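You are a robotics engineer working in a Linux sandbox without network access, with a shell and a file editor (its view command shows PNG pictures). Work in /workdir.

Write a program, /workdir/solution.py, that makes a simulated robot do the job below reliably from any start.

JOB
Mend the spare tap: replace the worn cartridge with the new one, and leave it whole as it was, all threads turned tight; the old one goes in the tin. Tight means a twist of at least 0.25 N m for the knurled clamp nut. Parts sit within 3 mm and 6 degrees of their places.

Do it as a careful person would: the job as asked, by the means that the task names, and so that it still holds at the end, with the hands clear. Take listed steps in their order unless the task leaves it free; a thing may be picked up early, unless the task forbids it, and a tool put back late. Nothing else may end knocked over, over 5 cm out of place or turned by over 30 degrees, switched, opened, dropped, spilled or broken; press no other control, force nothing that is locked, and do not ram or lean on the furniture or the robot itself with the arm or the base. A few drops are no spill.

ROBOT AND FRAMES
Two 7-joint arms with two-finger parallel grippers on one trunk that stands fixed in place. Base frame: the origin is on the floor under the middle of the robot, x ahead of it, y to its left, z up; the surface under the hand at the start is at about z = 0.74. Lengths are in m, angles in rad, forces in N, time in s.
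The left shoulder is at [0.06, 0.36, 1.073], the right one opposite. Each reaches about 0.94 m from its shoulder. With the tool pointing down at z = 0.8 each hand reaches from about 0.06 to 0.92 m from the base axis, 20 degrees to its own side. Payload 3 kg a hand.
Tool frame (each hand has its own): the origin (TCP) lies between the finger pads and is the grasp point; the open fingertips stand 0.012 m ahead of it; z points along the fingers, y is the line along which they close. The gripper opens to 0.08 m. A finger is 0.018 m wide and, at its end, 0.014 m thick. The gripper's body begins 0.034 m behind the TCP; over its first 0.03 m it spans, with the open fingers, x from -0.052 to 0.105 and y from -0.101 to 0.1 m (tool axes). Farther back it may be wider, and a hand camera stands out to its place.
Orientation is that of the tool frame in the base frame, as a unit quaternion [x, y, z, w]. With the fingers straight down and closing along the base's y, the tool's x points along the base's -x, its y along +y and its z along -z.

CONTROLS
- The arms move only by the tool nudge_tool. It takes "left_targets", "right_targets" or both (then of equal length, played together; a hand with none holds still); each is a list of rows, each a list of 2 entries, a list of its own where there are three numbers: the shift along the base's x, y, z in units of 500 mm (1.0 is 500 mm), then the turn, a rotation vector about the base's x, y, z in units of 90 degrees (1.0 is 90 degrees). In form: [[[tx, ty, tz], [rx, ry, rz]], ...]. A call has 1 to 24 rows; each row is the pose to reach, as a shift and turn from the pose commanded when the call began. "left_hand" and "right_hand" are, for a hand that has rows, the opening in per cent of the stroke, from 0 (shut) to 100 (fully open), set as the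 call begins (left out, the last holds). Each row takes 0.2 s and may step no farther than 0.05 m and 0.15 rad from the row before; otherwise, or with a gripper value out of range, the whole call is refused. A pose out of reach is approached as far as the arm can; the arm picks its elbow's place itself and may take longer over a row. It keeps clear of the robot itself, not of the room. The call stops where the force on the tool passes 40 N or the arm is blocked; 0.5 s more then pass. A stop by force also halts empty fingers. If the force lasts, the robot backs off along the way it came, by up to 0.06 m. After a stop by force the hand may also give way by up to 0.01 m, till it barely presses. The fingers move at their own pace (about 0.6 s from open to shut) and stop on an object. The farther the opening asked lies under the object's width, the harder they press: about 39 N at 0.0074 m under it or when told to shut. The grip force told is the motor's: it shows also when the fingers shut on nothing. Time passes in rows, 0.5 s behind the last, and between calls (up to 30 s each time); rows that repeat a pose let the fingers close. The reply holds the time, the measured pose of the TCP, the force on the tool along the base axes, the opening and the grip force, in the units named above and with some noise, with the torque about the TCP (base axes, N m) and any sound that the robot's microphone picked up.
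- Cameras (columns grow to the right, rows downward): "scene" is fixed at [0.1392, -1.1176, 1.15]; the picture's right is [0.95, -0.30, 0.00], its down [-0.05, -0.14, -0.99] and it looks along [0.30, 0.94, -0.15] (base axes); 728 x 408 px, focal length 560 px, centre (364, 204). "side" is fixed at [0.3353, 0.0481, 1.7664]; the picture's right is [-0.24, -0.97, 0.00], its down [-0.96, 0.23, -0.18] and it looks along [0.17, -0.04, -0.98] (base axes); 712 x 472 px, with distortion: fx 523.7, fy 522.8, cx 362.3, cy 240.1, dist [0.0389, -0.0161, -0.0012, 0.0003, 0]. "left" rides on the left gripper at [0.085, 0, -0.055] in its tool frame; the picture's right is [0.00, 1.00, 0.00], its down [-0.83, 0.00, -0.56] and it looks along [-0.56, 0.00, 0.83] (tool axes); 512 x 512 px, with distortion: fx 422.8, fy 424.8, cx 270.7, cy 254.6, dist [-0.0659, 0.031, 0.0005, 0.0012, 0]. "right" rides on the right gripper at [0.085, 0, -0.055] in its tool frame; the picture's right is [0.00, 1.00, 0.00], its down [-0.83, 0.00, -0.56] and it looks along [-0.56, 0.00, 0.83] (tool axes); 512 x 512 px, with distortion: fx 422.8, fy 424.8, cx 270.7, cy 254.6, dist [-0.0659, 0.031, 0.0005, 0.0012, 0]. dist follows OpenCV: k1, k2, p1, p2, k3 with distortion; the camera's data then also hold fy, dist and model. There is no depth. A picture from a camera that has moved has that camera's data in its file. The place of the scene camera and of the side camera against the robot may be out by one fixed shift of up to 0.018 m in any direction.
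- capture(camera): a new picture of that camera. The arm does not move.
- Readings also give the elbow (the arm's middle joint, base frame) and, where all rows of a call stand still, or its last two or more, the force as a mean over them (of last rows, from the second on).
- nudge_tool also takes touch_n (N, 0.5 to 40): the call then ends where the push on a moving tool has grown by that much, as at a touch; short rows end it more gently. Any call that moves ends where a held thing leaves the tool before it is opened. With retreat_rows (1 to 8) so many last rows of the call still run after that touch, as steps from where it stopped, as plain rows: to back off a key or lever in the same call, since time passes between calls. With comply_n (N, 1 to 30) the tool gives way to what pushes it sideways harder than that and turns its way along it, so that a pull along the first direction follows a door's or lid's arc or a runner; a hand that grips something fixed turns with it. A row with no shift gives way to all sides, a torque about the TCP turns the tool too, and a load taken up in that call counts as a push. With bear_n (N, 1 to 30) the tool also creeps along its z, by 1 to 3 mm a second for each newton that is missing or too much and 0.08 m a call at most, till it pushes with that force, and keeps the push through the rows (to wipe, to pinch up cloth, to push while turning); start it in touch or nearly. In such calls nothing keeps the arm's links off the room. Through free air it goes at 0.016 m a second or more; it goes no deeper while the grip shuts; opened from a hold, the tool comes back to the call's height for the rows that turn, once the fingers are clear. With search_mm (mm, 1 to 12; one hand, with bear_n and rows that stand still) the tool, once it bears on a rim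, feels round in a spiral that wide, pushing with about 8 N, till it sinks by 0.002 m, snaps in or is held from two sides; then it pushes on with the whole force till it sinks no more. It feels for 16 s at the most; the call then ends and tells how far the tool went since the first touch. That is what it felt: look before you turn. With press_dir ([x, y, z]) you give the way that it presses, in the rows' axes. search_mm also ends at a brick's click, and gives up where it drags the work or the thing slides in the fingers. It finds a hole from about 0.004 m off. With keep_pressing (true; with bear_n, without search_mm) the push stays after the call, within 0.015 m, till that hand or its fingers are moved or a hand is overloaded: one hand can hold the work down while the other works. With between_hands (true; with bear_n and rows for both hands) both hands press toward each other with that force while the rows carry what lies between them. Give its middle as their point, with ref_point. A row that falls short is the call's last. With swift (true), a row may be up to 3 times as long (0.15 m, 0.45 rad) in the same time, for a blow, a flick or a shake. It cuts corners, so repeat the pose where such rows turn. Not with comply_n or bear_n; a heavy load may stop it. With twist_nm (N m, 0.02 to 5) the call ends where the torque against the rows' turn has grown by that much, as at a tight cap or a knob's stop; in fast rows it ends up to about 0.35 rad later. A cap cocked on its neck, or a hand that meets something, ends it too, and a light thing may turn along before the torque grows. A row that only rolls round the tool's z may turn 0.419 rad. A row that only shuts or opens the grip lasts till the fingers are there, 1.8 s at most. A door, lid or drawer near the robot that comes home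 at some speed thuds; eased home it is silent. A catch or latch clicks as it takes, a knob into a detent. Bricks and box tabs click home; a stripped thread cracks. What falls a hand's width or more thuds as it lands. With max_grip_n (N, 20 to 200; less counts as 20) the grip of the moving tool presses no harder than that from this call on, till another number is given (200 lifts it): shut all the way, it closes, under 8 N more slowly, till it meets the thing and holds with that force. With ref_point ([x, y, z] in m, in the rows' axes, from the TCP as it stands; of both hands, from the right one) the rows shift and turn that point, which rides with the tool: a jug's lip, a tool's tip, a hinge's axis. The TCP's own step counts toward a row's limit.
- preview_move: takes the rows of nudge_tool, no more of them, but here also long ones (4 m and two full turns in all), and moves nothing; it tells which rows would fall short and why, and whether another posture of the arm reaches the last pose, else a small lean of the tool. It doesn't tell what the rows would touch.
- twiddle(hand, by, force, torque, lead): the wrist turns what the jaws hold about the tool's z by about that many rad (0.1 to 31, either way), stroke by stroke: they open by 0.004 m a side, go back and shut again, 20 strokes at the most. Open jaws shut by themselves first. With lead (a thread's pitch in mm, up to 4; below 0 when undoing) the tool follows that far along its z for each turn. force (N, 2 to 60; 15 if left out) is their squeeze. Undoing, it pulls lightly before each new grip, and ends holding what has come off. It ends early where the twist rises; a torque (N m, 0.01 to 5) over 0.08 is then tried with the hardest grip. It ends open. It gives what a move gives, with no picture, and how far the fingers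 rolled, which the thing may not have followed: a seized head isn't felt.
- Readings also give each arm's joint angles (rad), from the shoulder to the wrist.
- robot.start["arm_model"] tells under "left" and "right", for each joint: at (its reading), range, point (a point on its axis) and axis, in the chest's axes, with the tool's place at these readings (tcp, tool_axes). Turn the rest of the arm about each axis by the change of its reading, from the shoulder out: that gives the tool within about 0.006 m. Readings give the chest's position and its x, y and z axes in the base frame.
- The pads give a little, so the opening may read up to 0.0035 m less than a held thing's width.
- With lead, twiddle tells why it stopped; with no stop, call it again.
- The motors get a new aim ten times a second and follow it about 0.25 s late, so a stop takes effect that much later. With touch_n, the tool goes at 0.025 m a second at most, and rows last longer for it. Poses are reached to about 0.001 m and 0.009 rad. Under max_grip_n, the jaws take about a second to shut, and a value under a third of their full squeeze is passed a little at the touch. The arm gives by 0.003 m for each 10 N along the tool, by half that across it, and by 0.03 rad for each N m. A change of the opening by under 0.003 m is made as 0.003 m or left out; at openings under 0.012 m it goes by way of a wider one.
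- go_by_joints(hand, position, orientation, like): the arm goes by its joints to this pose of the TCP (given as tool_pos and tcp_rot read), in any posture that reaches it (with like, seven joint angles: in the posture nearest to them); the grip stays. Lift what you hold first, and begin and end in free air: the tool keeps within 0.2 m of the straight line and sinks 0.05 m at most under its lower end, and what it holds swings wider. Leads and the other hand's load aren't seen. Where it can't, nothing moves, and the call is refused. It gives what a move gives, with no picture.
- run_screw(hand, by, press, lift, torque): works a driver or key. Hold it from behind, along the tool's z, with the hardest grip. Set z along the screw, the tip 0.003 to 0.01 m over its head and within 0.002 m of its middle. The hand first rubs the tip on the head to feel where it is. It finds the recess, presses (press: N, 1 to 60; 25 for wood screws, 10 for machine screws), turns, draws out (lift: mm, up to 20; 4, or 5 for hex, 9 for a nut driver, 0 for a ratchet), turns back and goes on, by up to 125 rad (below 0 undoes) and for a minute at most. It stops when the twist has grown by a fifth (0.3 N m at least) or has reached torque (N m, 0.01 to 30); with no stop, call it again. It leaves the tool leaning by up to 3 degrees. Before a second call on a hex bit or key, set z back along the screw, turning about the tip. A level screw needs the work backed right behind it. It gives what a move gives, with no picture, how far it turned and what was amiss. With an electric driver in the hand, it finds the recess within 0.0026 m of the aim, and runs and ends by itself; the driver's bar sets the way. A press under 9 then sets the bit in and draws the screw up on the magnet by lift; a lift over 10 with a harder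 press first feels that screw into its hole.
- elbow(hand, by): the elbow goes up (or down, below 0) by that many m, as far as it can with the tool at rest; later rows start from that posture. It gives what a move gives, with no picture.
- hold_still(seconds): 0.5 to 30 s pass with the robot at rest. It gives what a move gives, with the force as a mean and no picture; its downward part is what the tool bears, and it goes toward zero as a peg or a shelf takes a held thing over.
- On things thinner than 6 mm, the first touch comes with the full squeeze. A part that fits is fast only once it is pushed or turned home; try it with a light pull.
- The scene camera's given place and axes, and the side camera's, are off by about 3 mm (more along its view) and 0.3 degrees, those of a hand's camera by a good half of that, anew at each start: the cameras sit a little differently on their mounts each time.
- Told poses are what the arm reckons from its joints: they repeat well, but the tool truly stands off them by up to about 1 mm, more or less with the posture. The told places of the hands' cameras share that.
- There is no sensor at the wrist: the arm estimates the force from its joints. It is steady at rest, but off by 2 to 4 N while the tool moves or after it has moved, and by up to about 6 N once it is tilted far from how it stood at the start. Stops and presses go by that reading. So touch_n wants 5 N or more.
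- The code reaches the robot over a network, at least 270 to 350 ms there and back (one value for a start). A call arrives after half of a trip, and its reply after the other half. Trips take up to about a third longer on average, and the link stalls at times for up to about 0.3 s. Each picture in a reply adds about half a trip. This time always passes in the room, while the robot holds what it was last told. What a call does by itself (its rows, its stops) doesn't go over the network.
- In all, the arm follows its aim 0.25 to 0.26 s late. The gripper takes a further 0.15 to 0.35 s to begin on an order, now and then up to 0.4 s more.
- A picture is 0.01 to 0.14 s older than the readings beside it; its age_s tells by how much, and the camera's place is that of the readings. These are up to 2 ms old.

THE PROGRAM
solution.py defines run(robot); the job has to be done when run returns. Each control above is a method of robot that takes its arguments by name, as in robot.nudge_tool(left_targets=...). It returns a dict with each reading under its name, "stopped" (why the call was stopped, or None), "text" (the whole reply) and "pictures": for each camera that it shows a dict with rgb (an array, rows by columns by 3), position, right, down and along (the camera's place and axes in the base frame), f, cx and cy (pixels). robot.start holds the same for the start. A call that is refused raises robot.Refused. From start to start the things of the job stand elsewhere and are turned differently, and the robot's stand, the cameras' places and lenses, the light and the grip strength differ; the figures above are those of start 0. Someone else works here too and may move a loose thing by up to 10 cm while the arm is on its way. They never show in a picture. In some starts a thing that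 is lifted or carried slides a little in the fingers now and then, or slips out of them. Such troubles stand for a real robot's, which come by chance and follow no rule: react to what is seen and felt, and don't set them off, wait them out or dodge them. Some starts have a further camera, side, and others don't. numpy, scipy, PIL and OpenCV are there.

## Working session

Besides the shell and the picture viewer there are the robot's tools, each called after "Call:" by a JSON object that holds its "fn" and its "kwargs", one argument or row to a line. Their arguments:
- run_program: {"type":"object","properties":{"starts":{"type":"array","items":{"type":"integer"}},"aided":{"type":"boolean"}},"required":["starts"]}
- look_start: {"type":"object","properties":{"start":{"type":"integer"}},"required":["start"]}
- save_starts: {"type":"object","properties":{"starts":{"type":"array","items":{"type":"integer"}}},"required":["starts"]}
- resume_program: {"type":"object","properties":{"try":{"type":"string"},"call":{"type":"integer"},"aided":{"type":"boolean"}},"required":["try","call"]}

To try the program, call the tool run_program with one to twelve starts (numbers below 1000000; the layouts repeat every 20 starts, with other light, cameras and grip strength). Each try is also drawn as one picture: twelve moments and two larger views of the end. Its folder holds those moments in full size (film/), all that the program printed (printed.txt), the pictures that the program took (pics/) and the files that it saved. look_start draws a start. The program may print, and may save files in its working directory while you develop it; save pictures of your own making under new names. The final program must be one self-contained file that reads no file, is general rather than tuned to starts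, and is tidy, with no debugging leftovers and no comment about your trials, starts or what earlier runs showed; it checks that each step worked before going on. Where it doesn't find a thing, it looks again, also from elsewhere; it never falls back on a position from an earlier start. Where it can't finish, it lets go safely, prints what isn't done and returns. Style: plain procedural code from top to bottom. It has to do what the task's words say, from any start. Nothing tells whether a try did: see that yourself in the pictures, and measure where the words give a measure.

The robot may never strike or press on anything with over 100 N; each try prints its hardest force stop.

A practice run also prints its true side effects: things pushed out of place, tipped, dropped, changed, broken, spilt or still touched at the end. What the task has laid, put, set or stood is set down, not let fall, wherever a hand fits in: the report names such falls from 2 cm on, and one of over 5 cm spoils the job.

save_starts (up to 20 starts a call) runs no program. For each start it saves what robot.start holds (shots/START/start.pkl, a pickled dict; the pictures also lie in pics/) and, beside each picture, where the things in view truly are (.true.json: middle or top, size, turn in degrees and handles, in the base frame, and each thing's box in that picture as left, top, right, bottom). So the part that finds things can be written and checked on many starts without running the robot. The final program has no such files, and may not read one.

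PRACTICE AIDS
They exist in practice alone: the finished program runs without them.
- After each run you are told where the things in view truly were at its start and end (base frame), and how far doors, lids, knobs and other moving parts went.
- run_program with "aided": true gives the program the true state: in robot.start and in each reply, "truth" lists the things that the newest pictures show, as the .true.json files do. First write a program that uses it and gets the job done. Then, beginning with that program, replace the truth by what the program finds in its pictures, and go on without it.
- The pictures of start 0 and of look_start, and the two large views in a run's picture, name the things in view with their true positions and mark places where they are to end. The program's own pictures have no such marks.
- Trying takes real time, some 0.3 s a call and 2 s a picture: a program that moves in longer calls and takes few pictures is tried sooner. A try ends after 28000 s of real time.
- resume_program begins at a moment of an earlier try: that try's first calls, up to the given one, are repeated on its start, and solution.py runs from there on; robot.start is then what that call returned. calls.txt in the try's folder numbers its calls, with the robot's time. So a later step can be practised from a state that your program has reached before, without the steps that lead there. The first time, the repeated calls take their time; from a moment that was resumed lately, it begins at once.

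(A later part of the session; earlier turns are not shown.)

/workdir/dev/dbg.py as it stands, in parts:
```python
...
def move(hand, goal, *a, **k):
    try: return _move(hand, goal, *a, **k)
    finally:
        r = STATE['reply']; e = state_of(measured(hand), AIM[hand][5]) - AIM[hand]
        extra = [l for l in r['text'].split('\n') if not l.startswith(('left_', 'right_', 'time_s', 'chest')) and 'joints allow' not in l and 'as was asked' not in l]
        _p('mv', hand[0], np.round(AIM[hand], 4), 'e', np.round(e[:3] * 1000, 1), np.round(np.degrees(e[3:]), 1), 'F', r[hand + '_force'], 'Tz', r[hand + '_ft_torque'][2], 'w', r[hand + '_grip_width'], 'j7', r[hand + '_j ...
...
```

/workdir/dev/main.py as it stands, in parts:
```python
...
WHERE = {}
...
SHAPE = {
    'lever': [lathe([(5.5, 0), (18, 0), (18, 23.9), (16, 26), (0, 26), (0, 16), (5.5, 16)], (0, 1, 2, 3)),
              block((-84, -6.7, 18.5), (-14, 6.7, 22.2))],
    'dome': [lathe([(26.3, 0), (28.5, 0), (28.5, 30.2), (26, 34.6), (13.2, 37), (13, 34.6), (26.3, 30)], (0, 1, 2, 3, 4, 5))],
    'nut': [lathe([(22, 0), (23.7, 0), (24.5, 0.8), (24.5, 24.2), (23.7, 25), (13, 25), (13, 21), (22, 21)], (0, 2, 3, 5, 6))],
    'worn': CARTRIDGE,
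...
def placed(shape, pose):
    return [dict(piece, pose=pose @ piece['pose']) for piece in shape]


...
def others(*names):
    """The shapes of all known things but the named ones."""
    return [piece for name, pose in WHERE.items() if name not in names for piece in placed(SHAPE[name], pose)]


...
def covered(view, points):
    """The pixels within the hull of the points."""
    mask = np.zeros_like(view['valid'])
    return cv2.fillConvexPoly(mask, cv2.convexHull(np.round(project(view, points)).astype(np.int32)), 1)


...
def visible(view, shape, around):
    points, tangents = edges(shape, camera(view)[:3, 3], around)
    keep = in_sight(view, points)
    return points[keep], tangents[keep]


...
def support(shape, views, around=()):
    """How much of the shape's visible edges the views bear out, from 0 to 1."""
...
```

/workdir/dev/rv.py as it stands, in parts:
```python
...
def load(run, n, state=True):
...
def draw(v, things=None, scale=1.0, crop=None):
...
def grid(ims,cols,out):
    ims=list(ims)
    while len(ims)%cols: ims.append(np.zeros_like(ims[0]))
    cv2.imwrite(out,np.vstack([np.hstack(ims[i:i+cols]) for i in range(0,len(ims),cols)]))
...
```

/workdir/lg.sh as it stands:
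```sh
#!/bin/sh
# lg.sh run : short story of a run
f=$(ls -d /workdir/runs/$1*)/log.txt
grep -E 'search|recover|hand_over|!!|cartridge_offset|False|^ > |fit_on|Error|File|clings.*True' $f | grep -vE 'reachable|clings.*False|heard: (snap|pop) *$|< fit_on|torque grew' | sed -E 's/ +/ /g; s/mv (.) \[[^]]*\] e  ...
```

```bash
cd /workdir; sed -i 's/|cartridge_offset|/|/' lg.sh; for s in 22 23 34; do echo "== $s"; ./lg.sh 025_start$s; done
```

```text
== 22
 > survey t=0
 > lay_aside lever t=55
 > lay_aside dome t=98
 > lay_aside nut t=134
 > lay_aside worn t=225
 > fit_on new t=261
 > fit_on nut t=309
 mv l F [1.2, -1.9, 0.6] Tz 0.09 w 0.049 j7 -1.897 !! stops so far: 1, the hardest at 40 N stopped in row 18 (left hand): the force on the tool passed its limit at 40 N (the readings are fro
 mv l F [1.1, 1.1, 1.8] Tz 0.49 w 0.049 j7 -1.927 !! stops so far: 1, the hardest at 40 N
 mv l F [-1.4, 2.1, -0.5] Tz 0.19 w 0.0486 j7 -1.962 !! stops so far: 1, the hardest at 40 N
 mv l F [1.3, 0.7, -1.2] Tz 0.15 w 0.0483 j7 -1.998 !! stops so far: 1, the hardest at 40 N
 mv l F [1.7, 2.6, -1.4] Tz 0.65 w 0.0483 j7 -2.021 !! stops so far: 1, the hardest at 40 N
 mv l F [-1.4, 0.2, -1.1] Tz 0.18 w 0.0653 j7 -2.039 !! stops so far: 1, the hardest at 40 N
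 mv l F [0.0, 0.8, -1.5] Tz 0.11 w 0.0653 j7 -2.131 !! stops so far: 1, the hardest at 40 N
 mv l F [-0.8, 0.2, 0.2] Tz 0.08 w 0.0653 j7 -2.155 !! stops so far: 1, the hardest at 40 N
 mv l F [-0.2, 1.4, -0.6] Tz 0.14 w 0.0653 j7 -2.707 !! stops so far: 1, the hardest at 40 N
 mv l F [-0.3, 1.0, -0.6] Tz 0.2 w 0.0653 j7 -0.857 !! stops so far: 1, the hardest at 40 N
 mv l F [-0.5, 0.8, -0.4] Tz 0.21 w 0.0653 j7 1.07 !! stops so far: 1, the hardest at 40 N
 mv l F [-0.6, 0.8, -0.4] Tz 0.22 w 0.0653 j7 1.066 !! stops so far: 1, the hardest at 40 N
 mv l F [-1.2, 0.9, -0.1] Tz 0.02 w 0.0653 j7 -0.227 !! stops so far: 1, the hardest at 40 N
 mv l F [0.4, 0.6, 0.1] Tz 0.13 w 0.0653 j7 -1.475 !! stops so far: 1, the hardest at 40 N
 mv l F [0.6, 1.5, -0.3] Tz 0.07 w 0.0653 j7 -2.728 !! stops so far: 1, the hardest at 40 N
 mv l F [-2.3, 1.5, -0.4] Tz 0.02 w 0.0653 j7 -0.182 !! stops so far: 1, the hardest at 40 N
 mv l F [-0.7, 1.4, -0.4] Tz 0.04 w 0.0653 j7 -0.147 !! stops so far: 1, the hardest at 40 N
 mv l F [-0.7, 1.4, -0.5] Tz 0.05 w 0.0653 j7 -0.147 !! stops so far: 1, the hardest at 40 N
 mv l F [-1.0, -0.6, -1.4] Tz -0.03 w 0.0653 j7 -0.101 !! stops so far: 1, the hardest at 40 N
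 mv l F [0.2, -1.1, -0.3] Tz 0.03 w 0.0653 j7 -0.101 !! stops so far: 1, the hardest at 40 N
 mv l F [0.6, -1.0, -0.6] Tz -0.04 w 0.049 j7 -0.101 !! stops so far: 1, the hardest at 40 N
 mv l F [0.0, -0.8, -0.6] Tz -0.02 w 0.0608 j7 -0.091 !! stops so far: 1, the hardest at 40 N
 mv l F [1.1, 1.6, -1.0] Tz -0.02 w 0.0608 j7 -2.51 !! stops so far: 1, the hardest at 40 N
 mv l F [-0.7, -0.7, 0.6] Tz -0.19 w 0.049 j7 -2.51 !! stops so far: 1, the hardest at 40 N
 mv l F [2.8, -12.1, -0.9] Tz 0.03 w 0.0483 j7 -0.731 !! stops so far: 1, the hardest at 40 N
 mv l F [-0.1, 1.5, -1.2] Tz 0.06 w 0.0653 j7 -0.731 !! stops so far: 1, the hardest at 40 N
 mv l F [-0.3, 0.2, -0.3] Tz 0.09 w 0.0653 j7 -0.841 !! stops so far: 1, the hardest at 40 N
 mv l F [0.0, 0.1, -0.4] Tz -0.14 w 0.0653 j7 1.08 !! stops so far: 1, the hardest at 40 N
 mv l F [-0.8, -0.3, 0.2] Tz 0.15 w 0.0653 j7 -0.211 !! stops so far: 1, the hardest at 40 N
 mv l F [0.7, 1.3, 0.0] Tz 0.08 w 0.0653 j7 -1.475 !! stops so far: 1, the hardest at 40 N
 mv l F [0.3, 0.4, -2.0] Tz 0.12 w 0.0653 j7 -2.712 !! stops so far: 1, the hardest at 40 N
 < centre_cartridge -> False 
 mv l F [0.0, 0.6, -2.2] Tz -0.01 w 0.0653 j7 -0.166 !! stops so far: 1, the hardest at 40 N
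 mv l F [-0.2, 0.6, 0.1] Tz 0.23 w 0.0653 j7 -0.131 !! stops so far: 1, the hardest at 40 N
 mv l F [-0.4, 0.7, 0.6] Tz 0.15 w 0.0653 j7 -0.133 !! stops so far: 1, the hardest at 40 N
 mv l F [0.7, 1.1, -0.4] Tz 0.07 w 0.0653 j7 -0.082 !! stops so far: 1, the hardest at 40 N
 mv l F [0.8, 0.7, -0.5] Tz 0.06 w 0.0486 j7 -0.084 !! stops so far: 1, the hardest at 40 N
 mv l F [-0.6, 1.8, 2.7] Tz 0.07 w 0.0486 j7 -0.084 !! stops so far: 1, the hardest at 40 N
 mv l F [0.6, 1.0, -0.5] Tz 0.09 w 0.0605 j7 -0.084 !! stops so far: 1, the hardest at 40 N
 mv l F [0.6, 1.2, -1.3] Tz 0.03 w 0.0605 j7 1.093 !! stops so far: 1, the hardest at 40 N
 mv l F [4.4, -4.2, -0.7] Tz 0.12 w 0.0486 j7 1.091 !! stops so far: 1, the hardest at 40 N
 mv l F [-2.1, 1.4, 1.7] Tz -0.09 w 0.0483 j7 -0.602 !! stops so far: 1, the hardest at 40 N
 mv l F [-1.2, 1.1, 1.5] Tz 0.73 w 0.0483 j7 -0.623 !! stops so far: 1, the hardest at 40 N
 mv l F [0.6, -0.5, -1.0] Tz 0.13 w 0.0653 j7 -0.641 !! stops so far: 1, the hardest at 40 N
 mv l F [0.2, 0.7, -1.2] Tz 0.06 w 0.0653 j7 -0.723 !! stops so far: 1, the hardest at 40 N
 mv l F [2.1, 2.0, -0.7] Tz 0.1 w 0.0653 j7 -0.742 !! stops so far: 1, the hardest at 40 N
 mv l F [2.0, 0.4, -0.9] Tz -0.08 w 0.0653 j7 1.108 !! stops so far: 1, the hardest at 40 N
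 mv l F [2.3, 1.1, 0.1] Tz -0.12 w 0.0653 j7 1.075 !! stops so far: 1, the hardest at 40 N
 mv l F [-0.7, 1.0, -0.5] Tz 0.13 w 0.0653 j7 -0.866 !! stops so far: 1, the hardest at 40 N
 mv l F [-1.1, 0.2, -0.4] Tz 0.1 w 0.0653 j7 -2.724 !! stops so far: 1, the hardest at 40 N
 mv l F [-1.1, 0.2, -0.5] Tz 0.07 w 0.0653 j7 -2.723 !! stops so far: 1, the hardest at 40 N
 mv l F [0.3, -0.1, -0.4] Tz 0.06 w 0.0653 j7 -1.485 !! stops so far: 1, the hardest at 40 N
 mv l F [-1.9, -0.5, -0.7] Tz 0.06 w 0.0653 j7 -0.218 !! stops so far: 1, the hardest at 40 N
 mv l F [0.0, 0.0, 0.4] Tz 0.02 w 0.0653 j7 1.068 !! stops so far: 1, the hardest at 40 N
 mv l F [-0.4, 0.3, -0.4] Tz 0.13 w 0.0653 j7 -0.18 !! stops so far: 1, the hardest at 40 N
 mv l F [-0.6, 1.1, 1.4] Tz 0.11 w 0.0653 j7 -0.126 !! stops so far: 1, the hardest at 40 N
 mv l F [-1.5, 1.5, 0.9] Tz 0.06 w 0.0653 j7 -0.127 !! stops so far: 1, the hardest at 40 N
 mv l F [0.2, -0.3, -0.7] Tz 0.14 w 0.0653 j7 -0.079 !! stops so far: 1, the hardest at 40 N
 mv l F [-0.2, -0.3, -0.3] Tz -0.1 w 0.049 j7 -0.077 !! stops so far: 1, the hardest at 40 N
 mv l F [0.0, -0.4, -0.9] Tz 0.14 w 0.0611 j7 -0.077 !! stops so far: 1, the hardest at 40 N
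 mv l F [-1.3, 0.1, -1.0] Tz 0.13 w 0.0611 j7 -2.505 !! stops so far: 1, the hardest at 40 N
 mv l F [1.2, -1.4, -1.4] Tz -0.05 w 0.049 j7 -2.501 !! stops so far: 1, the hardest at 40 N
 mv l F [4.6, -9.1, 0.4] Tz 0.04 w 0.0486 j7 -0.724 !! stops so far: 1, the hardest at 40 N
 mv l F [-0.4, 1.0, 0.3] Tz 0.08 w 0.0646 j7 -0.726 !! stops so far: 1, the hardest at 40 N
 mv l F [1.1, 1.3, -0.8] Tz 0.01 w 0.0646 j7 -0.833 !! stops so far: 1, the hardest at 40 N
 mv l F [-0.6, -0.2, -1.8] Tz -0.02 w 0.0646 j7 1.08 !! stops so far: 1, the hardest at 40 N
 mv l F [-1.1, -0.1, -0.7] Tz 0.08 w 0.0646 j7 -0.216 !! stops so far: 1, the hardest at 40 N
 mv l F [-1.9, 0.8, -2.2] Tz 0.17 w 0.0646 j7 -1.48 !! stops so far: 1, the hardest at 40 N
 mv l F [-0.2, 0.1, -1.0] Tz 0.06 w 0.0646 j7 -2.714 !! stops so far: 1, the hardest at 40 N
 < centre_cartridge -> False 
 mv l F [-1.0, 0.4, -0.8] Tz -0.04 w 0.0646 j7 -0.169 !! stops so far: 1, the hardest at 40 N
 mv l F [0.6, 0.8, 0.8] Tz 0.09 w 0.0646 j7 -0.134 !! stops so far: 1, the hardest at 40 N
 mv l F [1.0, 0.7, 0.4] Tz 0.14 w 0.0646 j7 -0.138 !! stops so far: 1, the hardest at 40 N
 mv l F [0.2, 2.5, -0.6] Tz 0.26 w 0.0646 j7 -0.087 !! stops so far: 1, the hardest at 40 N
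 mv l F [1.3, 1.0, -0.6] Tz 0.25 w 0.0483 j7 -0.087 !! stops so far: 1, the hardest at 40 N
 mv l F [-0.5, 3.0, 2.3] Tz 0.27 w 0.0483 j7 -0.087 !! stops so far: 1, the hardest at 40 N
 mv l F [0.0, 2.5, -0.6] Tz 0.23 w 0.0614 j7 -0.087 !! stops so far: 1, the hardest at 40 N
 mv l F [-0.3, -0.3, 0.5] Tz 0.25 w 0.0614 j7 1.103 !! stops so far: 1, the hardest at 40 N
 mv l F [1.2, -3.3, -0.6] Tz 0.26 w 0.049 j7 1.096 !! stops so far: 1, the hardest at 40 N
 mv l F [0.8, 0.6, 0.4] Tz 0.93 w 0.0486 j7 -0.661 !! stops so far: 1, the hardest at 40 N
 mv l F [0.0, -0.7, 0.6] Tz 0.24 w 0.0646 j7 -0.679 !! stops so far: 1, the hardest at 40 N
 mv l F [-1.4, -0.2, 0.1] Tz 0.12 w 0.0646 j7 -0.761 !! stops so far: 1, the hardest at 40 N
 mv l F [0.0, 0.2, -0.1] Tz 0.13 w 0.0646 j7 -0.778 !! stops so far: 1, the hardest at 40 N
 mv l F [1.1, -0.9, -0.7] Tz 0.09 w 0.0646 j7 1.077 !! stops so far: 1, the hardest at 40 N
 mv l F [-1.0, -0.1, 0.0] Tz 0.13 w 0.0646 j7 -0.867 !! stops so far: 1, the hardest at 40 N
 mv l F [-0.6, -0.8, 0.9] Tz 0.14 w 0.0646 j7 -2.73 !! stops so far: 1, the hardest at 40 N
 mv l F [-0.6, -0.8, 0.9] Tz 0.13 w 0.0646 j7 -2.726 !! stops so far: 1, the hardest at 40 N
 mv l F [-0.3, 0.7, 0.4] Tz 0.09 w 0.0646 j7 -1.494 !! stops so far: 1, the hardest at 40 N
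 mv l F [-1.2, 1.4, -0.7] Tz 0.08 w 0.0646 j7 -0.22 !! stops so far: 1, the hardest at 40 N
 mv l F [0.5, 1.5, -1.4] Tz 0.18 w 0.0646 j7 1.075 !! stops so far: 1, the hardest at 40 N
 mv l F [-0.6, -0.6, -0.9] Tz 0.14 w 0.0646 j7 -0.18 !! stops so far: 1, the hardest at 40 N
 mv l F [0.8, 0.5, -1.1] Tz 0.11 w 0.0646 j7 -0.127 !! stops so far: 1, the hardest at 40 N
 mv l F [1.3, 0.4, -0.6] Tz 0.11 w 0.0646 j7 -0.129 !! stops so far: 1, the hardest at 40 N
 mv l F [0.4, 2.1, 0.9] Tz 0.21 w 0.0646 j7 -0.08 !! stops so far: 1, the hardest at 40 N
 mv l F [1.0, 2.8, 1.9] Tz 0.08 w 0.0493 j7 -0.08 !! stops so far: 1, the hardest at 40 N
 mv l F [0.4, 2.2, 1.2] Tz 0.18 w 0.0611 j7 -0.08 !! stops so far: 1, the hardest at 40 N
 mv l F [-1.1, 0.7, -0.7] Tz -0.03 w 0.0611 j7 -2.51 !! stops so far: 1, the hardest at 40 N
 mv l F [-1.1, -1.4, -0.5] Tz 0.19 w 0.049 j7 -2.499 !! stops so far: 1, the hardest at 40 N
 mv l F [0.4, -2.0, 0.5] Tz 0.0 w 0.0486 j7 -0.724 !! stops so far: 1, the hardest at 40 N
 mv l F [-1.7, 0.3, 0.1] Tz 0.05 w 0.0646 j7 -0.724 !! stops so far: 1, the hardest at 40 N
 mv l F [-2.3, 1.8, -2.8] Tz -0.02 w 0.0646 j7 -0.833 !! stops so far: 1, the hardest at 40 N
 mv l F [0.2, 1.0, -1.1] Tz -0.01 w 0.0646 j7 1.08 !! stops so far: 1, the hardest at 40 N
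 mv l F [-1.3, 0.3, 0.3] Tz 0.07 w 0.0646 j7 -0.213 !! stops so far: 1, the hardest at 40 N
 mv l F [0.0, 1.1, -0.4] Tz 0.15 w 0.0646 j7 -1.475 !! stops so far: 1, the hardest at 40 N
 mv l F [0.2, 0.2, 0.2] Tz 0.17 w 0.0646 j7 -2.688 !! stops so far: 1, the hardest at 40 N
 < centre_cartridge -> False 
 mv l F [0.9, 1.1, -1.3] Tz -0.01 w 0.0646 j7 -0.164 !! stops so far: 1, the hardest at 40 N
 mv l F [-0.4, 1.3, -0.1] Tz -0.05 w 0.0646 j7 -0.127 !! stops so far: 1, the hardest at 40 N
 mv l F [0.0, 1.0, -0.3] Tz 0.01 w 0.0646 j7 -0.129 !! stops so far: 1, the hardest at 40 N
 mv l F [0.3, -0.4, -0.2] Tz 0.12 w 0.0646 j7 -0.077 !! stops so far: 1, the hardest at 40 N
 mv l F [0.3, -0.5, 0.0] Tz 0.1 w 0.0483 j7 -0.077 !! stops so far: 1, the hardest at 40 N
 mv l F [-0.9, 0.9, 5.1] Tz 0.16 w 0.0483 j7 -0.077 !! stops so far: 1, the hardest at 40 N
 mv l F [0.3, -0.5, 0.0] Tz 0.15 w 0.0614 j7 -0.077 !! stops so far: 1, the hardest at 40 N
 mv l F [1.2, 0.1, 0.0] Tz 0.09 w 0.0614 j7 1.103 !! stops so far: 1, the hardest at 40 N
 mv l F [1.4, -3.1, 0.4] Tz 0.14 w 0.0486 j7 1.101 !! stops so far: 1, the hardest at 40 N
 mv l F [0.9, 2.2, -0.6] Tz 0.56 w 0.0483 j7 -0.595 !! stops so far: 1, the hardest at 40 N
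 mv l F [1.9, -0.8, -0.6] Tz 0.02 w 0.0653 j7 -0.595 !! stops so far: 1, the hardest at 40 N
 mv l F [0.9, 1.3, 0.0] Tz 0.11 w 0.0653 j7 -0.686 !! stops so far: 1, the hardest at 40 N
 mv l F [1.6, 0.6, -0.9] Tz 0.07 w 0.0653 j7 -0.707 !! stops so far: 1, the hardest at 40 N
 mv l F [0.6, -1.1, -1.0] Tz 0.14 w 0.0653 j7 1.094 !! stops so far: 1, the hardest at 40 N
 mv l F [-0.7, 0.7, 0.6] Tz -0.14 w 0.0653 j7 -0.822 !! stops so far: 1, the hardest at 40 N
 mv l F [-1.1, 1.5, -0.3] Tz -0.08 w 0.0653 j7 -0.85 !! stops so far: 1, the hardest at 40 N
 mv l F [-0.7, 0.4, 0.2] Tz 0.02 w 0.0653 j7 -2.707 !! stops so far: 1, the hardest at 40 N
 mv l F [-0.5, 0.2, -0.1] Tz 0.06 w 0.0653 j7 -2.704 !! stops so far: 1, the hardest at 40 N
 mv l F [0.3, -0.4, 0.5] Tz -0.08 w 0.0653 j7 -1.478 !! stops so far: 1, the hardest at 40 N
 mv l F [0.6, 0.7, -1.7] Tz 0.05 w 0.0653 j7 -0.211 !! stops so far: 1, the hardest at 40 N
 mv l F [0.2, -0.4, -1.6] Tz -0.01 w 0.0653 j7 1.075 !! stops so far: 1, the hardest at 40 N
 > fit_on dome t=728
 mv l F [1.6, -0.7, -2.0] Tz 0.06 w 0.0733 j7 -0.517 !! stops so far: 1, the hardest at 40 N
 mv l F [-0.3, 0.1, -0.5] Tz 0.09 w 0.0733 j7 -0.284 !! stops so far: 1, the hardest at 40 N
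 mv l F [-0.4, 0.1, -0.4] Tz 0.09 w 0.0733 j7 -0.284 !! stops so far: 1, the hardest at 40 N
 mv l F [0.5, 2.3, 0.0] Tz 0.02 w 0.0733 j7 -0.195 !! stops so far: 1, the hardest at 40 N
 mv l F [0.5, 2.3, -0.1] Tz 0.03 w 0.0563 j7 -0.195 !! stops so far: 1, the hardest at 40 N
 mv l F [-0.8, -0.6, -0.9] Tz -0.15 w 0.0563 j7 -0.286 !! stops so far: 1, the hardest at 40 N
 mv l F [-1.9, 2.5, -0.9] Tz -0.02 w 0.0563 j7 -0.539 !! stops so far: 1, the hardest at 40 N
 mv l F [-0.6, 1.0, -0.5] Tz 0.0 w 0.0563 j7 -0.164 !! stops so far: 1, the hardest at 40 N
 mv l F [-1.0, 0.9, -1.1] Tz -0.01 w 0.0563 j7 -0.126 !! stops so far: 1, the hardest at 40 N
 mv l F [-1.0, 0.9, -1.1] Tz -0.02 w 0.0563 j7 -0.124 !! stops so far: 1, the hardest at 40 N
 mv l F [-1.6, 1.0, -0.7] Tz -0.04 w 0.0563 j7 -0.126 !! stops so far: 1, the hardest at 40 N
 mv l F [-1.5, 1.0, -0.6] Tz -0.02 w 0.0563 j7 -0.126 !! stops so far: 1, the hardest at 40 N
 mv l F [-1.5, 0.3, -0.2] Tz -0.04 w 0.0563 j7 -0.124 !! stops so far: 1, the hardest at 40 N
 mv l F [-0.3, 0.0, 0.9] Tz 0.08 w 0.0563 j7 -0.075 !! stops so far: 1, the hardest at 40 N
 mv l F [-0.1, 0.0, -0.4] Tz 0.08 w 0.0723 j7 -0.075 !! stops so far: 1, the hardest at 40 N
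 mv l F [-0.1, 0.6, -1.9] Tz -0.12 w 0.0723 j7 -0.145 !! stops so far: 1, the hardest at 40 N
 mv l F [-1.0, 1.4, -1.6] Tz -0.07 w 0.0723 j7 -0.15 !! stops so far: 1, the hardest at 40 N
 mv l F [-1.5, -0.1, 0.4] Tz -0.12 w 0.0275 j7 0.716 !! stops so far: 1, the hardest at 40 N
 mv l F [-0.3, 0.8, -0.3] Tz -0.05 w 0.0275 j7 0.723 !! stops so far: 1, the hardest at 40 N
 mv l F [-0.4, 1.5, 1.5] Tz -0.04 w 0.0275 j7 0.749 !! heard: snap stops so far: 1, the hardest at 40 N
 mv l F [-0.7, 0.5, -0.3] Tz -0.01 w 0.0275 j7 0.73 !! stops so far: 1, the hardest at 40 N
 mv l F [-0.7, 0.5, -0.3] Tz 0.02 w 0.0797 j7 0.73 !! stops so far: 1, the hardest at 40 N
 mv l F [-0.2, 0.9, 0.2] Tz 0.17 w 0.0797 j7 0.719 !! stops so far: 1, the hardest at 40 N
 mv l F [-1.6, 0.2, 0.3] Tz -0.05 w 0.0797 j7 1.037 !! stops so far: 1, the hardest at 40 N
 mv l F [1.2, -1.2, -1.6] Tz 0.11 w 0.0797 j7 -0.934 !! stops so far: 1, the hardest at 40 N
 mv l F [-1.2, -0.2, -1.4] Tz 0.06 w 0.0797 j7 -2.883 !! stops so far: 1, the hardest at 40 N
 > fit_on lever t=794
 mv l F [-0.1, -0.1, -0.7] Tz 0.14 w 0.0518 j7 -1.148 !! stops so far: 1, the hardest at 40 N
 mv l F [-0.7, 0.7, 0.8] Tz 0.03 w 0.0518 j7 -0.428 !! stops so far: 1, the hardest at 40 N
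 = track lever -> False v124 merit 0.32 [0.3415 0.1305 0.7399] tilt 0.0 yaw -90.0 TRUE [0.342, 0.164, 0.753] foot 0.740 tilt 0 yaw -90.0 
 mv l F [-0.9, 0.3, -0.5] Tz -0.08 w 0.0518 j7 -0.785 !! stops so far: 1, the hardest at 40 N
 > search lever t=807
 mv l F [-1.5, 1.4, -0.4] Tz 0.07 w 0.0518 j7 -1.175 !! stops so far: 1, the hardest at 40 N
 mv l F [0.3, 1.0, 0.1] Tz 0.02 w 0.0518 j7 0.447 !! stops so far: 1, the hardest at 40 N
 mv l F [0.3, 0.6, -0.7] Tz 0.08 w 0.0518 j7 -0.721 !! stops so far: 1, the hardest at 40 N
 mv l F [-0.9, 0.4, -1.3] Tz 0.12 w 0.0518 j7 -1.894 !! stops so far: 1, the hardest at 40 N
 mv l F [0.2, 0.8, -1.2] Tz 0.18 w 0.0518 j7 -3.093 !! stops so far: 1, the hardest at 40 N
 mv l F [0.1, 0.7, -1.4] Tz 0.18 w 0.0518 j7 -3.091 !! stops so far: 1, the hardest at 40 N
 mv l F [-0.2, 0.1, 0.4] Tz -0.13 w 0.0518 j7 -3.081 !! stops so far: 1, the hardest at 40 N
 mv l F [-0.2, 1.6, -0.1] Tz -0.1 w 0.0518 j7 -1.225 !! stops so far: 1, the hardest at 40 N
 mv l F [1.0, 1.0, -1.6] Tz 0.27 w 0.0518 j7 0.572 !! stops so far: 1, the hardest at 40 N
 < search -> None [0.3416 0.1306 0.74 ] tilt 0.0 yaw -89.9 TRUE [0.342, 0.164, 0.753] foot 0.740 tilt 0 yaw -90.0 cpu 6.6
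 mv l F [0.0, 1.2, 0.5] Tz 0.1 w 0.0518 j7 -1.08 !! stops so far: 1, the hardest at 40 N
 mv l F [0.7, 1.4, -1.6] Tz 0.07 w 0.0518 j7 -0.522 !! stops so far: 1, the hardest at 40 N
 mv l F [0.7, 1.4, -1.6] Tz 0.07 w 0.0518 j7 -0.522 !! stops so far: 1, the hardest at 40 N
 mv l F [1.0, -0.2, -0.7] Tz 0.04 w 0.0518 j7 -0.323 !! stops so far: 1, the hardest at 40 N
 = track lever -> False v133 merit 0.02 [0.3414 0.1301 0.7399] tilt 0.0 yaw -89.7 TRUE [0.342, 0.164, 0.753] foot 0.740 tilt 0 yaw -90.0 
 mv l F [0.6, 0.2, -1.9] Tz 0.07 w 0.0518 j7 -0.527 !! stops so far: 1, the hardest at 40 N
 > search lever t=854
 mv l F [-0.4, -0.8, -2.6] Tz -0.02 w 0.0518 j7 -1.148 !! stops so far: 1, the hardest at 40 N
 mv l F [0.8, 0.4, -1.3] Tz 0.06 w 0.0518 j7 0.473 !! stops so far: 1, the hardest at 40 N
 mv l F [0.5, -0.8, -1.2] Tz 0.06 w 0.0518 j7 -0.691 !! stops so far: 1, the hardest at 40 N
 mv l F [-1.1, 0.8, -0.1] Tz -0.02 w 0.0518 j7 -1.873 !! stops so far: 1, the hardest at 40 N
 mv l F [0.2, -0.4, -1.0] Tz -0.08 w 0.0518 j7 -3.075 !! stops so far: 1, the hardest at 40 N
 mv l F [0.2, -0.4, -0.9] Tz -0.09 w 0.0518 j7 -3.074 !! stops so far: 1, the hardest at 40 N
 mv l F [-1.7, 0.1, 0.4] Tz 0.19 w 0.0518 j7 -3.063 !! stops so far: 1, the hardest at 40 N
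 mv l F [0.4, 0.1, 0.4] Tz 0.17 w 0.0518 j7 -1.203 !! stops so far: 1, the hardest at 40 N
 mv l F [-0.9, 1.0, -0.1] Tz -0.02 w 0.0518 j7 0.592 !! stops so far: 1, the hardest at 40 N
 < search -> None [0.3415 0.1306 0.74 ] tilt 0.0 yaw -89.8 TRUE [0.342, 0.164, 0.753] foot 0.740 tilt 0 yaw -90.0 cpu 6.5
 mv l F [-0.5, -0.2, -0.6] Tz 0.03 w 0.0518 j7 -1.061 !! stops so far: 1, the hardest at 40 N
 mv l F [-1.1, 1.0, -0.2] Tz 0.07 w 0.0518 j7 -0.518 !! stops so far: 1, the hardest at 40 N
 mv l F [-0.9, 0.9, -0.1] Tz 0.06 w 0.0518 j7 -0.515 !! stops so far: 1, the hardest at 40 N
 mv l F [-0.9, -0.1, -1.2] Tz 0.0 w 0.0518 j7 -0.353 !! stops so far: 1, the hardest at 40 N
 = track lever -> False v142 merit 0.02 [0.3413 0.1303 0.7399] tilt 0.0 yaw -89.8 TRUE [0.342, 0.164, 0.753] foot 0.740 tilt 0 yaw -90.0 
 mv l F [0.0, 0.5, -0.4] Tz 0.21 w 0.0518 j7 -0.545 !! stops so far: 1, the hardest at 40 N
 > search lever t=900
 mv l F [0.3, 1.4, -1.0] Tz -0.04 w 0.0518 j7 -1.121 !! stops so far: 1, the hardest at 40 N
 mv l F [-0.2, -0.6, -1.0] Tz 0.03 w 0.0518 j7 0.506 !! stops so far: 1, the hardest at 40 N
 mv l F [0.5, 0.0, -0.9] Tz 0.14 w 0.0518 j7 -0.651 !! stops so far: 1, the hardest at 40 N
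 mv l F [-1.8, -0.3, 1.0] Tz 0.11 w 0.0518 j7 -1.847 !! stops so far: 1, the hardest at 40 N
 mv l F [1.2, -0.5, -1.3] Tz 0.02 w 0.0518 j7 -3.053 !! stops so far: 1, the hardest at 40 N
 mv l F [1.1, -0.5, -1.3] Tz 0.05 w 0.0518 j7 -3.049 !! stops so far: 1, the hardest at 40 N
 mv l F [-0.6, 0.4, 0.1] Tz 0.13 w 0.0518 j7 -3.04 !! stops so far: 1, the hardest at 40 N
 mv l F [0.2, 0.6, -0.5] Tz 0.07 w 0.0518 j7 -1.182 !! stops so far: 1, the hardest at 40 N
 mv l F [-1.2, -1.0, -1.1] Tz 0.08 w 0.0518 j7 0.641 !! stops so far: 1, the hardest at 40 N
 < search -> None [0.3415 0.1307 0.74 ] tilt 0.0 yaw -89.9 TRUE [0.342, 0.164, 0.753] foot 0.740 tilt 0 yaw -90.0 cpu 7.6
 mv l F [-1.7, 1.0, 1.9] Tz 0.21 w 0.0518 j7 -1.035 !! stops so far: 1, the hardest at 40 N
 mv l F [0.4, 0.0, -1.3] Tz 0.11 w 0.0518 j7 -0.567 !! stops so far: 1, the hardest at 40 N
 = track lever -> False v150 merit 0.31 [0.3415 0.1307 0.74 ] tilt 0.0 yaw -89.9 TRUE [0.342, 0.164, 0.753] foot 0.740 tilt 0 yaw -90.0 
 mv l F [0.6, 0.6, -1.3] Tz 0.17 w 0.0518 j7 -0.833 !! stops so far: 1, the hardest at 40 N
 > search lever t=943
 mv l F [1.2, -0.7, -1.2] Tz 0.04 w 0.0518 j7 -1.07 !! stops so far: 1, the hardest at 40 N
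 mv l F [-0.6, 1.3, -0.7] Tz 0.01 w 0.0518 j7 0.562 !! stops so far: 1, the hardest at 40 N
 mv l F [-0.1, 1.5, -1.3] Tz -0.01 w 0.0518 j7 -0.606 !! stops so far: 1, the hardest at 40 N
 mv l F [-0.9, 1.5, 1.0] Tz -0.03 w 0.0518 j7 -1.801 !! stops so far: 1, the hardest at 40 N
 mv l F [-0.4, 0.9, 1.7] Tz 0.1 w 0.0518 j7 -3.012 !! stops so far: 1, the hardest at 40 N
 mv l F [-0.5, 0.7, 1.8] Tz 0.11 w 0.0518 j7 -3.011 !! stops so far: 1, the hardest at 40 N
 mv l F [-0.9, 1.3, 0.2] Tz 0.12 w 0.0518 j7 -3.005 !! stops so far: 1, the hardest at 40 N
 mv l F [0.0, 2.2, -0.6] Tz 0.12 w 0.0518 j7 -1.131 !! stops so far: 1, the hardest at 40 N
 mv l F [0.8, -0.5, -1.8] Tz 0.08 w 0.0518 j7 0.698 !! stops so far: 1, the hardest at 40 N
 < search -> None [0.3414 0.1307 0.74 ] tilt 0.0 yaw -89.9 TRUE [0.342, 0.164, 0.753] foot 0.740 tilt 0 yaw -90.0 cpu 8.6
 mv l F [-1.0, 0.5, -0.2] Tz 0.1 w 0.0518 j7 -1.002 !! stops so far: 1, the hardest at 40 N
 mv l F [0.3, 1.6, -1.9] Tz 0.01 w 0.0518 j7 -0.639 !! stops so far: 1, the hardest at 40 N
 = track lever -> False v158 merit 0.30 [0.3414 0.1307 0.74 ] tilt 0.0 yaw -89.9 TRUE [0.342, 0.164, 0.753] foot 0.740 tilt 0 yaw -90.0 
 mv l F [-0.4, -0.5, -1.6] Tz -0.07 w 0.0518 j7 -0.85 !! stops so far: 1, the hardest at 40 N
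 > search lever t=987
 mv l F [-0.5, -1.4, -1.1] Tz 0.06 w 0.0518 j7 -1.031 !! stops so far: 1, the hardest at 40 N
 mv l F [0.6, 0.2, -1.8] Tz 0.01 w 0.0518 j7 0.628 !! stops so far: 1, the hardest at 40 N
 mv l F [0.4, 0.1, -1.1] Tz 0.09 w 0.0518 j7 -0.56 !! stops so far: 1, the hardest at 40 N
 mv l F [0.2, 1.0, -0.6] Tz 0.15 w 0.0518 j7 -1.766 !! stops so far: 1, the hardest at 40 N
 mv l F [-1.3, 0.0, -1.6] Tz 0.07 w 0.0518 j7 -2.965 !! stops so far: 1, the hardest at 40 N
 mv l F [-1.2, -0.1, -1.7] Tz 0.05 w 0.0518 j7 -2.964 !! stops so far: 1, the hardest at 40 N
 mv l F [-1.2, 1.2, -0.7] Tz 0.01 w 0.0518 j7 -2.965 !! stops so far: 1, the hardest at 40 N
 mv l F [-0.9, -0.4, 0.4] Tz 0.03 w 0.0518 j7 -1.1 !! stops so far: 1, the hardest at 40 N
 mv l F [1.1, 1.0, -0.8] Tz 0.09 w 0.0518 j7 0.744 !! stops so far: 1, the hardest at 40 N
 < search -> None [0.3414 0.1305 0.74 ] tilt 0.0 yaw -89.8 TRUE [0.342, 0.164, 0.753] foot 0.740 tilt 0 yaw -90.0 cpu 8.8
 mv l F [1.5, -0.6, 0.9] Tz 0.09 w 0.0518 j7 -0.976 !! stops so far: 1, the hardest at 40 N
 mv l F [-0.4, 0.4, -0.1] Tz -0.01 w 0.0518 j7 -0.716 !! stops so far: 1, the hardest at 40 N
 = track lever -> False v166 merit 0.31 [0.3414 0.1305 0.74 ] tilt 0.0 yaw -89.8 TRUE [0.342, 0.164, 0.753] foot 0.740 tilt 0 yaw -90.0 
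 mv l F [-0.7, -0.3, -0.5] Tz 0.18 w 0.0518 j7 -0.862 !! stops so far: 1, the hardest at 40 N
 > search lever t=1031
 mv l F [-0.7, 0.9, -1.6] Tz 0.14 w 0.0518 j7 -0.984 !! stops so far: 1, the hardest at 40 N
 mv l F [0.2, 1.4, -0.9] Tz 0.0 w 0.0518 j7 0.679 !! stops so far: 1, the hardest at 40 N
 mv l F [-2.0, 0.4, -1.0] Tz 0.01 w 0.0518 j7 -0.511 !! stops so far: 1, the hardest at 40 N
 mv l F [-0.4, 0.6, -0.5] Tz 0.01 w 0.0518 j7 -1.712 !! stops so far: 1, the hardest at 40 N
 mv l F [0.2, -0.9, -0.2] Tz 0.1 w 0.0518 j7 -2.92 !! stops so far: 1, the hardest at 40 N
 mv l F [0.2, -0.9, -0.2] Tz 0.07 w 0.0518 j7 -2.918 !! stops so far: 1, the hardest at 40 N
 mv l F [-0.8, 1.1, 1.5] Tz -0.05 w 0.0518 j7 -2.927 !! stops so far: 1, the hardest at 40 N
 mv l F [-1.7, 0.8, -2.6] Tz 0.1 w 0.0518 j7 -1.058 !! stops so far: 1, the hardest at 40 N
 mv l F [0.1, 1.7, -1.2] Tz -0.06 w 0.0518 j7 0.796 !! stops so far: 1, the hardest at 40 N
 < search -> None [0.3415 0.1306 0.74 ] tilt 0.0 yaw -89.9 TRUE [0.342, 0.164, 0.753] foot 0.740 tilt 0 yaw -90.0 cpu 8.6
 mv l F [-0.3, -1.3, -1.7] Tz 0.11 w 0.0518 j7 -0.951 !! stops so far: 1, the hardest at 40 N
 mv l F [0.1, 0.7, 0.0] Tz 0.1 w 0.0518 j7 -0.77 !! stops so far: 1, the hardest at 40 N
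 mv l F [0.2, 0.7, -0.1] Tz 0.08 w 0.0518 j7 -0.77 !! stops so far: 1, the hardest at 40 N
 mv l F [-0.5, -0.8, 1.1] Tz -0.03 w 0.0518 j7 -0.719 !! stops so far: 1, the hardest at 40 N
 = track lever -> False v175 merit 0.04 [0.3413 0.1304 0.7399] tilt 0.0 yaw -90.0 TRUE [0.342, 0.164, 0.753] foot 0.740 tilt 0 yaw -90.0 
 mv l F [-0.4, 1.8, -2.3] Tz 0.01 w 0.0518 j7 -0.775 !! stops so far: 1, the hardest at 40 N
 > search lever t=1079
 mv l F [0.6, -0.1, -0.3] Tz 0.06 w 0.0518 j7 -0.965 !! stops so far: 1, the hardest at 40 N
 mv l F [-0.4, 0.6, -0.1] Tz 0.01 w 0.0518 j7 0.733 !! stops so far: 1, the hardest at 40 N
 mv l F [-1.9, -0.4, 0.3] Tz 0.09 w 0.0518 j7 -0.468 !! stops so far: 1, the hardest at 40 N
 mv l F [-1.6, 0.2, 1.1] Tz 0.1 w 0.0518 j7 -1.672 !! stops so far: 1, the hardest at 40 N
 mv l F [0.8, 0.5, -1.3] Tz 0.08 w 0.0518 j7 -2.878 !! stops so far: 1, the hardest at 40 N
 mv l F [0.7, -0.1, -1.0] Tz 0.04 w 0.0518 j7 -2.878 !! stops so far: 1, the hardest at 40 N
 mv l F [-1.0, 0.3, 0.7] Tz -0.05 w 0.0518 j7 -2.889 !! stops so far: 1, the hardest at 40 N
 mv l F [-1.6, 0.0, -0.9] Tz -0.02 w 0.0518 j7 -1.025 !! stops so far: 1, the hardest at 40 N
 mv l F [-0.6, 0.3, 0.5] Tz 0.12 w 0.0518 j7 0.836 !! stops so far: 1, the hardest at 40 N
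 < search -> None [0.3415 0.1306 0.74 ] tilt 0.0 yaw -89.8 TRUE [0.342, 0.164, 0.753] foot 0.740 tilt 0 yaw -90.0 cpu 8.7
 !! GiveUp in reach_for: the lever could not be gripped
 !! GiveUp in pick_up: the lever could not be gripped
 !! GiveUp in fetch: the lever could not be gripped
 !! GiveUp in fit_on: the lever could not be gripped
 > withdraw t=1108
 mv l F [-0.4, 0.3, 0.5] Tz 0.1 w 0.0678 j7 0.836 !! stops so far: 1, the hardest at 40 N
 mv l F [-1.1, 0.6, -0.7] Tz 0.1 w 0.0678 j7 -0.007 !! stops so far: 1, the hardest at 40 N
 mv r F [-0.3, -0.9, -0.5] Tz -0.05 w 0.08 j7 0.105 !! stops so far: 1, the hardest at 40 N
 mv r F [-0.3, -1.0, -0.6] Tz -0.05 w 0.08 j7 0.105 !! stops so far: 1, the hardest at 40 N
== 23
 > survey t=0
 > lay_aside lever t=55
 > lay_aside dome t=95
 > lay_aside nut t=131
 > lay_aside worn t=222
 > fit_on new t=256
 > fit_on nut t=381
 mv r F [-6.3, -3.0, 3.4] Tz -0.12 w 0.048 j7 -2.147 !! stops so far: 1, the hardest at 42 N stopped in row 7 (right hand): the force on the tool passed its limit at 42 N (the readings are f
 !! GiveUp in put_on: the arm was stopped on its way
 !! GiveUp in fit_on: the arm was stopped on its way
 > withdraw t=411
 mv r F [-0.7, -1.1, -0.5] Tz 0.05 w 0.048 j7 -0.026 !! stops so far: 1, the hardest at 42 N
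 mv r F [-2.7, -1.3, -1.7] Tz -0.04 w 0.048 j7 -0.668 !! stops so far: 1, the hardest at 42 N
 mv r F [-0.9, 0.3, -2.1] Tz -0.1 w 0.048 j7 -0.531 !! stops so far: 1, the hardest at 42 N
 mv r F [-3.3, -0.2, -1.0] Tz 0.0 w 0.048 j7 -0.009 !! stops so far: 1, the hardest at 42 N
 mv r F [-0.3, -1.3, -1.1] Tz -0.1 w 0.048 j7 0.819 !! stops so far: 1, the hardest at 42 N
 mv r F [-0.8, 0.7, -0.2] Tz -0.2 w 0.048 j7 -3.056 !! stops so far: 1, the hardest at 42 N
 mv r F [0.8, -1.6, -2.6] Tz -0.08 w 0.048 j7 -2.997 !! stops so far: 1, the hardest at 42 N
 mv r F [-1.6, 0.2, -0.7] Tz 0.03 w 0.048 j7 0.981 !! stops so far: 1, the hardest at 42 N
 mv r F [-2.6, 0.4, 0.7] Tz -0.04 w 0.0382 j7 0.984 !! heard: thud stops so far: 1, the hardest at 42 N stopped in row 10 (right hand): the held thing left the tool; the commanded pose is no
 !! Dropped in set_down: nut
 mv r F [-2.6, 0.4, 0.7] Tz -0.04 w 0.0546 j7 0.984 !! stops so far: 1, the hardest at 42 N
 mv r F [-1.1, -1.8, 0.5] Tz 0.05 w 0.0546 j7 0.188 !! stops so far: 1, the hardest at 42 N
 mv l F [-0.1, 0.4, -0.5] Tz 0.05 w 0.0382 j7 0.127 !! stops so far: 1, the hardest at 42 N
 mv l F [-0.1, 0.3, -0.6] Tz 0.04 w 0.0382 j7 0.127 !! stops so far: 1, the hardest at 42 N
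== 34
 > survey t=0
 > lay_aside lever t=54
 > lay_aside dome t=94
 > lay_aside nut t=128
 > lay_aside worn t=219
 > fit_on new t=250
 = track new -> False v43 merit 0.04 [ 0.705 -0.0579 0.7395] tilt 0.0 yaw 0.0 TRUE [0.705, -0.059, 0.776] foot 0.740 tilt 0 yaw -31.0 
 > search new t=265
 < search -> None [ 0.705 -0.058 0.7396] tilt 0.0 yaw -0.0 TRUE [0.705, -0.059, 0.776] foot 0.740 tilt 0 yaw -31.0 cpu 2.7
 = track new -> False v52 merit 0.23 [ 0.7049 -0.0582 0.7394] tilt 0.0 yaw -0.0 TRUE [0.705, -0.059, 0.776] foot 0.740 tilt 0 yaw -31.0 
 > search new t=302
 < search -> None [ 0.7049 -0.0581 0.7396] tilt 0.0 yaw -0.0 TRUE [0.705, -0.059, 0.776] foot 0.740 tilt 0 yaw -31.0 cpu 2.5
 = track new -> False v61 merit 0.06 [ 0.7049 -0.058 0.7395] tilt 0.0 yaw -0.0 TRUE [0.705, -0.059, 0.776] foot 0.740 tilt 0 yaw -31.0 
 > search new t=340
 < search -> None [ 0.7049 -0.058 0.7396] tilt 0.0 yaw -0.0 TRUE [0.705, -0.059, 0.776] foot 0.740 tilt 0 yaw -31.0 cpu 2.4
 = track new -> False v70 merit 0.08 [ 0.7049 -0.058 0.7395] tilt 0.0 yaw -0.0 TRUE [0.705, -0.059, 0.776] foot 0.740 tilt 0 yaw -31.0 
 > search new t=377
 < search -> None [ 0.7048 -0.0579 0.7396] tilt 0.0 yaw 0.0 TRUE [0.705, -0.059, 0.776] foot 0.740 tilt 0 yaw -31.0 cpu 2.0
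 = track new -> False v79 merit 0.19 [ 0.7051 -0.0581 0.7395] tilt 0.0 yaw 0.0 TRUE [0.705, -0.059, 0.776] foot 0.740 tilt 0 yaw -31.0 
 > search new t=414
 < search -> None [ 0.7048 -0.058 0.7396] tilt 0.0 yaw -0.0 TRUE [0.705, -0.059, 0.776] foot 0.740 tilt 0 yaw -31.0 cpu 2.3
 = track new -> False v88 merit 0.26 [ 0.705 -0.0578 0.7395] tilt 0.0 yaw -0.0 TRUE [0.705, -0.059, 0.776] foot 0.740 tilt 0 yaw -31.0 
 > search new t=452
 < search -> None [ 0.7049 -0.0578 0.7396] tilt 0.0 yaw 0.0 TRUE [0.705, -0.059, 0.776] foot 0.740 tilt 0 yaw -31.0 cpu 2.4
 = track new -> False v97 merit 0.09 [ 0.7052 -0.0582 0.7395] tilt 0.0 yaw 0.0 TRUE [0.705, -0.059, 0.776] foot 0.740 tilt 0 yaw -31.0 
 > search new t=489
 < search -> None [ 0.7048 -0.0579 0.7396] tilt 0.0 yaw 0.0 TRUE [0.705, -0.059, 0.776] foot 0.740 tilt 0 yaw -31.0 cpu 2.3
 !! GiveUp in reach_for: the new cartridge could not be gripped
 !! GiveUp in pick_up: the new cartridge could not be gripped
 !! GiveUp in fetch: the new cartridge could not be gripped
 !! GiveUp in fit_on: the new cartridge could not be gripped
 > withdraw t=511
```

```bash
cd /workdir; sed -i "s/'time_s', 'chest'))/'time_s', 'chest', 'stops so far'))/" dev/dbg.py; sed -i -E 's/ (!! )?stops so far: [0-9]+, the hardest at [0-9]+ N *$//' runs/025_*/log.txt; sed -i 's/| cut -c1-${2:-190}/| cut -c1-${2:-190} | head -${3:-40}/' lg.sh; python3 - <<'E'
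import sys; sys.path.insert(0,'/workdir/dev')
from rv import *
ims=[]
for run,n in (('025_start22',124),('025_start22',133),('025_start22',131),('025_start34',42),('025_start34',43),('025_start34',52)):
    v=load(run,n); ims.append(draw(v,scale=0.8)); print(run,n,'median warmth',np.median(v['warmth']),'light',np.median(v['light']))
    name='lever' if '22' in run else 'new'
    pose=M.WHERE[name]; sh=M.placed(M.SHAPE[name],pose)
    pts=M.visible(v,sh[:1],M.others(name))[0]; area=(M.covered(v,pts)&v['valid'])>0
    print('  support %.2f'%M.support(sh,[v],M.others(name)),'warmth',np.percentile(v['warmth'][area],[10,50,90]),'light',np.percentile(v['light'][area],[10,50,90]))
grid(ims,3,'/tmp/o.png')
E
awk '/> fit_on nut/,/> withdraw/' runs/025_start23/log.txt | grep -v reachable | cut -c1-260 | sed 's/^ *//' | tail -14;  grep -B3 'passed its limit' runs/025_start22/log.txt | cut -c1-250| sed 's/^ *//'
```

```text
025_start22 124 median warmth 0.5871291 light 101.43607
  support 0.54 warmth [0.3724 0.4626 0.639 ] light [ 19.8093  53.0064 137.582 ]
025_start22 133 median warmth 0.6079956 light 75.21171
  support 0.42 warmth [0.4868 0.5772 0.6463] light [22.2049 28.9502 47.6163]
025_start22 131 median warmth 0.55681825 light 140.42888
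  support 0.55 warmth [0.3876 0.4099 0.5751] light [48.3286 52.7356 59.8439]
025_start34 42 median warmth 0.33092594 light 144.6662
  support 0.62 warmth [-0.7877  0.0323  1.514 ] light [ 41.6212  72.3263 133.891 ]
025_start34 43 median warmth 0.34566975 light 136.42834
  support 0.41 warmth [0.1584 0.3231 1.4874] light [ 22.2241  40.7485 102.1972]
025_start34 52 median warmth 0.3460102 light 129.6933
  support 0.44 warmth [-0.741   0.3744  1.6852] light [ 42.1228  64.1742 125.4984]
mv r [ 0.3525 -0.0821  0.7603  0.0002  0.0015  2.6719] e [ 0.  -0.2 -0.6] [ 0.3 -0.2 -0.3] F [-1.7, -1.2, 0.1] Tz -0.03 w 0.0651 j7 -2.365
= track nut -> True v65 merit 0.64 [ 0.3526 -0.0821  0.7404] tilt 0.1 yaw -166.2 TRUE [0.352, -0.082, 0.753] foot 0.740 tilt 0 yaw 260.0 
mv r [ 0.3525 -0.0821  0.7603  0.0002  0.0015  2.6719] e [-0.2 -0.3 -0.6] [ 0.3 -0.2 -0.3] F [-1.4, -0.8, 0.8] Tz -0.05 w 0.0488 j7 -2.365
< reach_for -> right  
mv r [ 0.3525 -0.0821  0.8003  0.0002  0.0015  2.6719] e [-0.  -0.5 -0.5] [ 0.3 -0.2 -0.3] F [-1.0, 0.3, -1.2] Tz -0.19 w 0.0484 j7 -2.244
= look_in_hand right -> [v66, [ 0.3528 -0.0823  0.7805] tilt 0.1 yaw -166.2] merit [0.15, 0.14] grip [ 0.2 -0.3 19.3] pitch -0.0 TRUE [0.352, -0.082, 0.777] foot 0.765 tilt 0 yaw 258.0 
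< pick_up -> right  
< fetch -> right  
> put_on right t=406
mv r [ 0.3525 -0.0821  0.9084  0.0002  0.0015  2.6719] e [-0.  -0.8 -0.4] [ 0.3 -0.2 -0.3] F [-1.3, -0.3, -1.8] Tz -0.13 w 0.0484 j7 -1.785
mv r [ 0.47   -0.0091  0.9099 -0.0226  0.0343  2.6672] e [0. 0. 0.] [0. 0. 0.] F [-6.3, -3.0, 3.4] Tz -0.12 w 0.048 j7 -2.147 !! stops so far: 1, the hardest at 42 N stopped in row 7 (right hand): the force on the tool passed its limit at 42 N (the readin
!! GiveUp in put_on: the arm was stopped on its way
!! GiveUp in fit_on: the arm was stopped on its way
> withdraw t=411
mv l [ 0.4814  0.0506  0.8462  0.0006  0.0002 -3.6456] e [ 0.3 -0.  -0.3] [-0.   0.1  0.4] F [0.0, 0.5, -2.5] Tz 0.03 w 0.0608 j7 -2.555
mv l [0.4814 0.0506 0.8462 0.0006 0.0002 0.3544] e [ 0.2  0.4 -0.3] [-0.  -0.   0.6] F [-1.1, -0.9, 0.7] Tz 0.12 w 0.0608 j7 1.066
mv l [0.4814 0.0506 0.8462 0.0006 0.0002 0.3544] e [ 0.9 -1.1 -0.3] [-0.  -0.   0.1] F [-0.7, -3.2, -0.4] Tz 0.2 w 0.049 j7 1.059
mv l [ 0.4823  0.0496  0.8451 -0.0025  0.0037 -2.883 ] e [0. 0. 0.] [0. 0. 0.] F [1.2, -1.9, 0.6] Tz 0.09 w 0.049 j7 -1.897 !! stops so far: 1, the hardest at 40 N stopped in row 18 (left hand): the force on the tool passed its limit at 40 N (
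```

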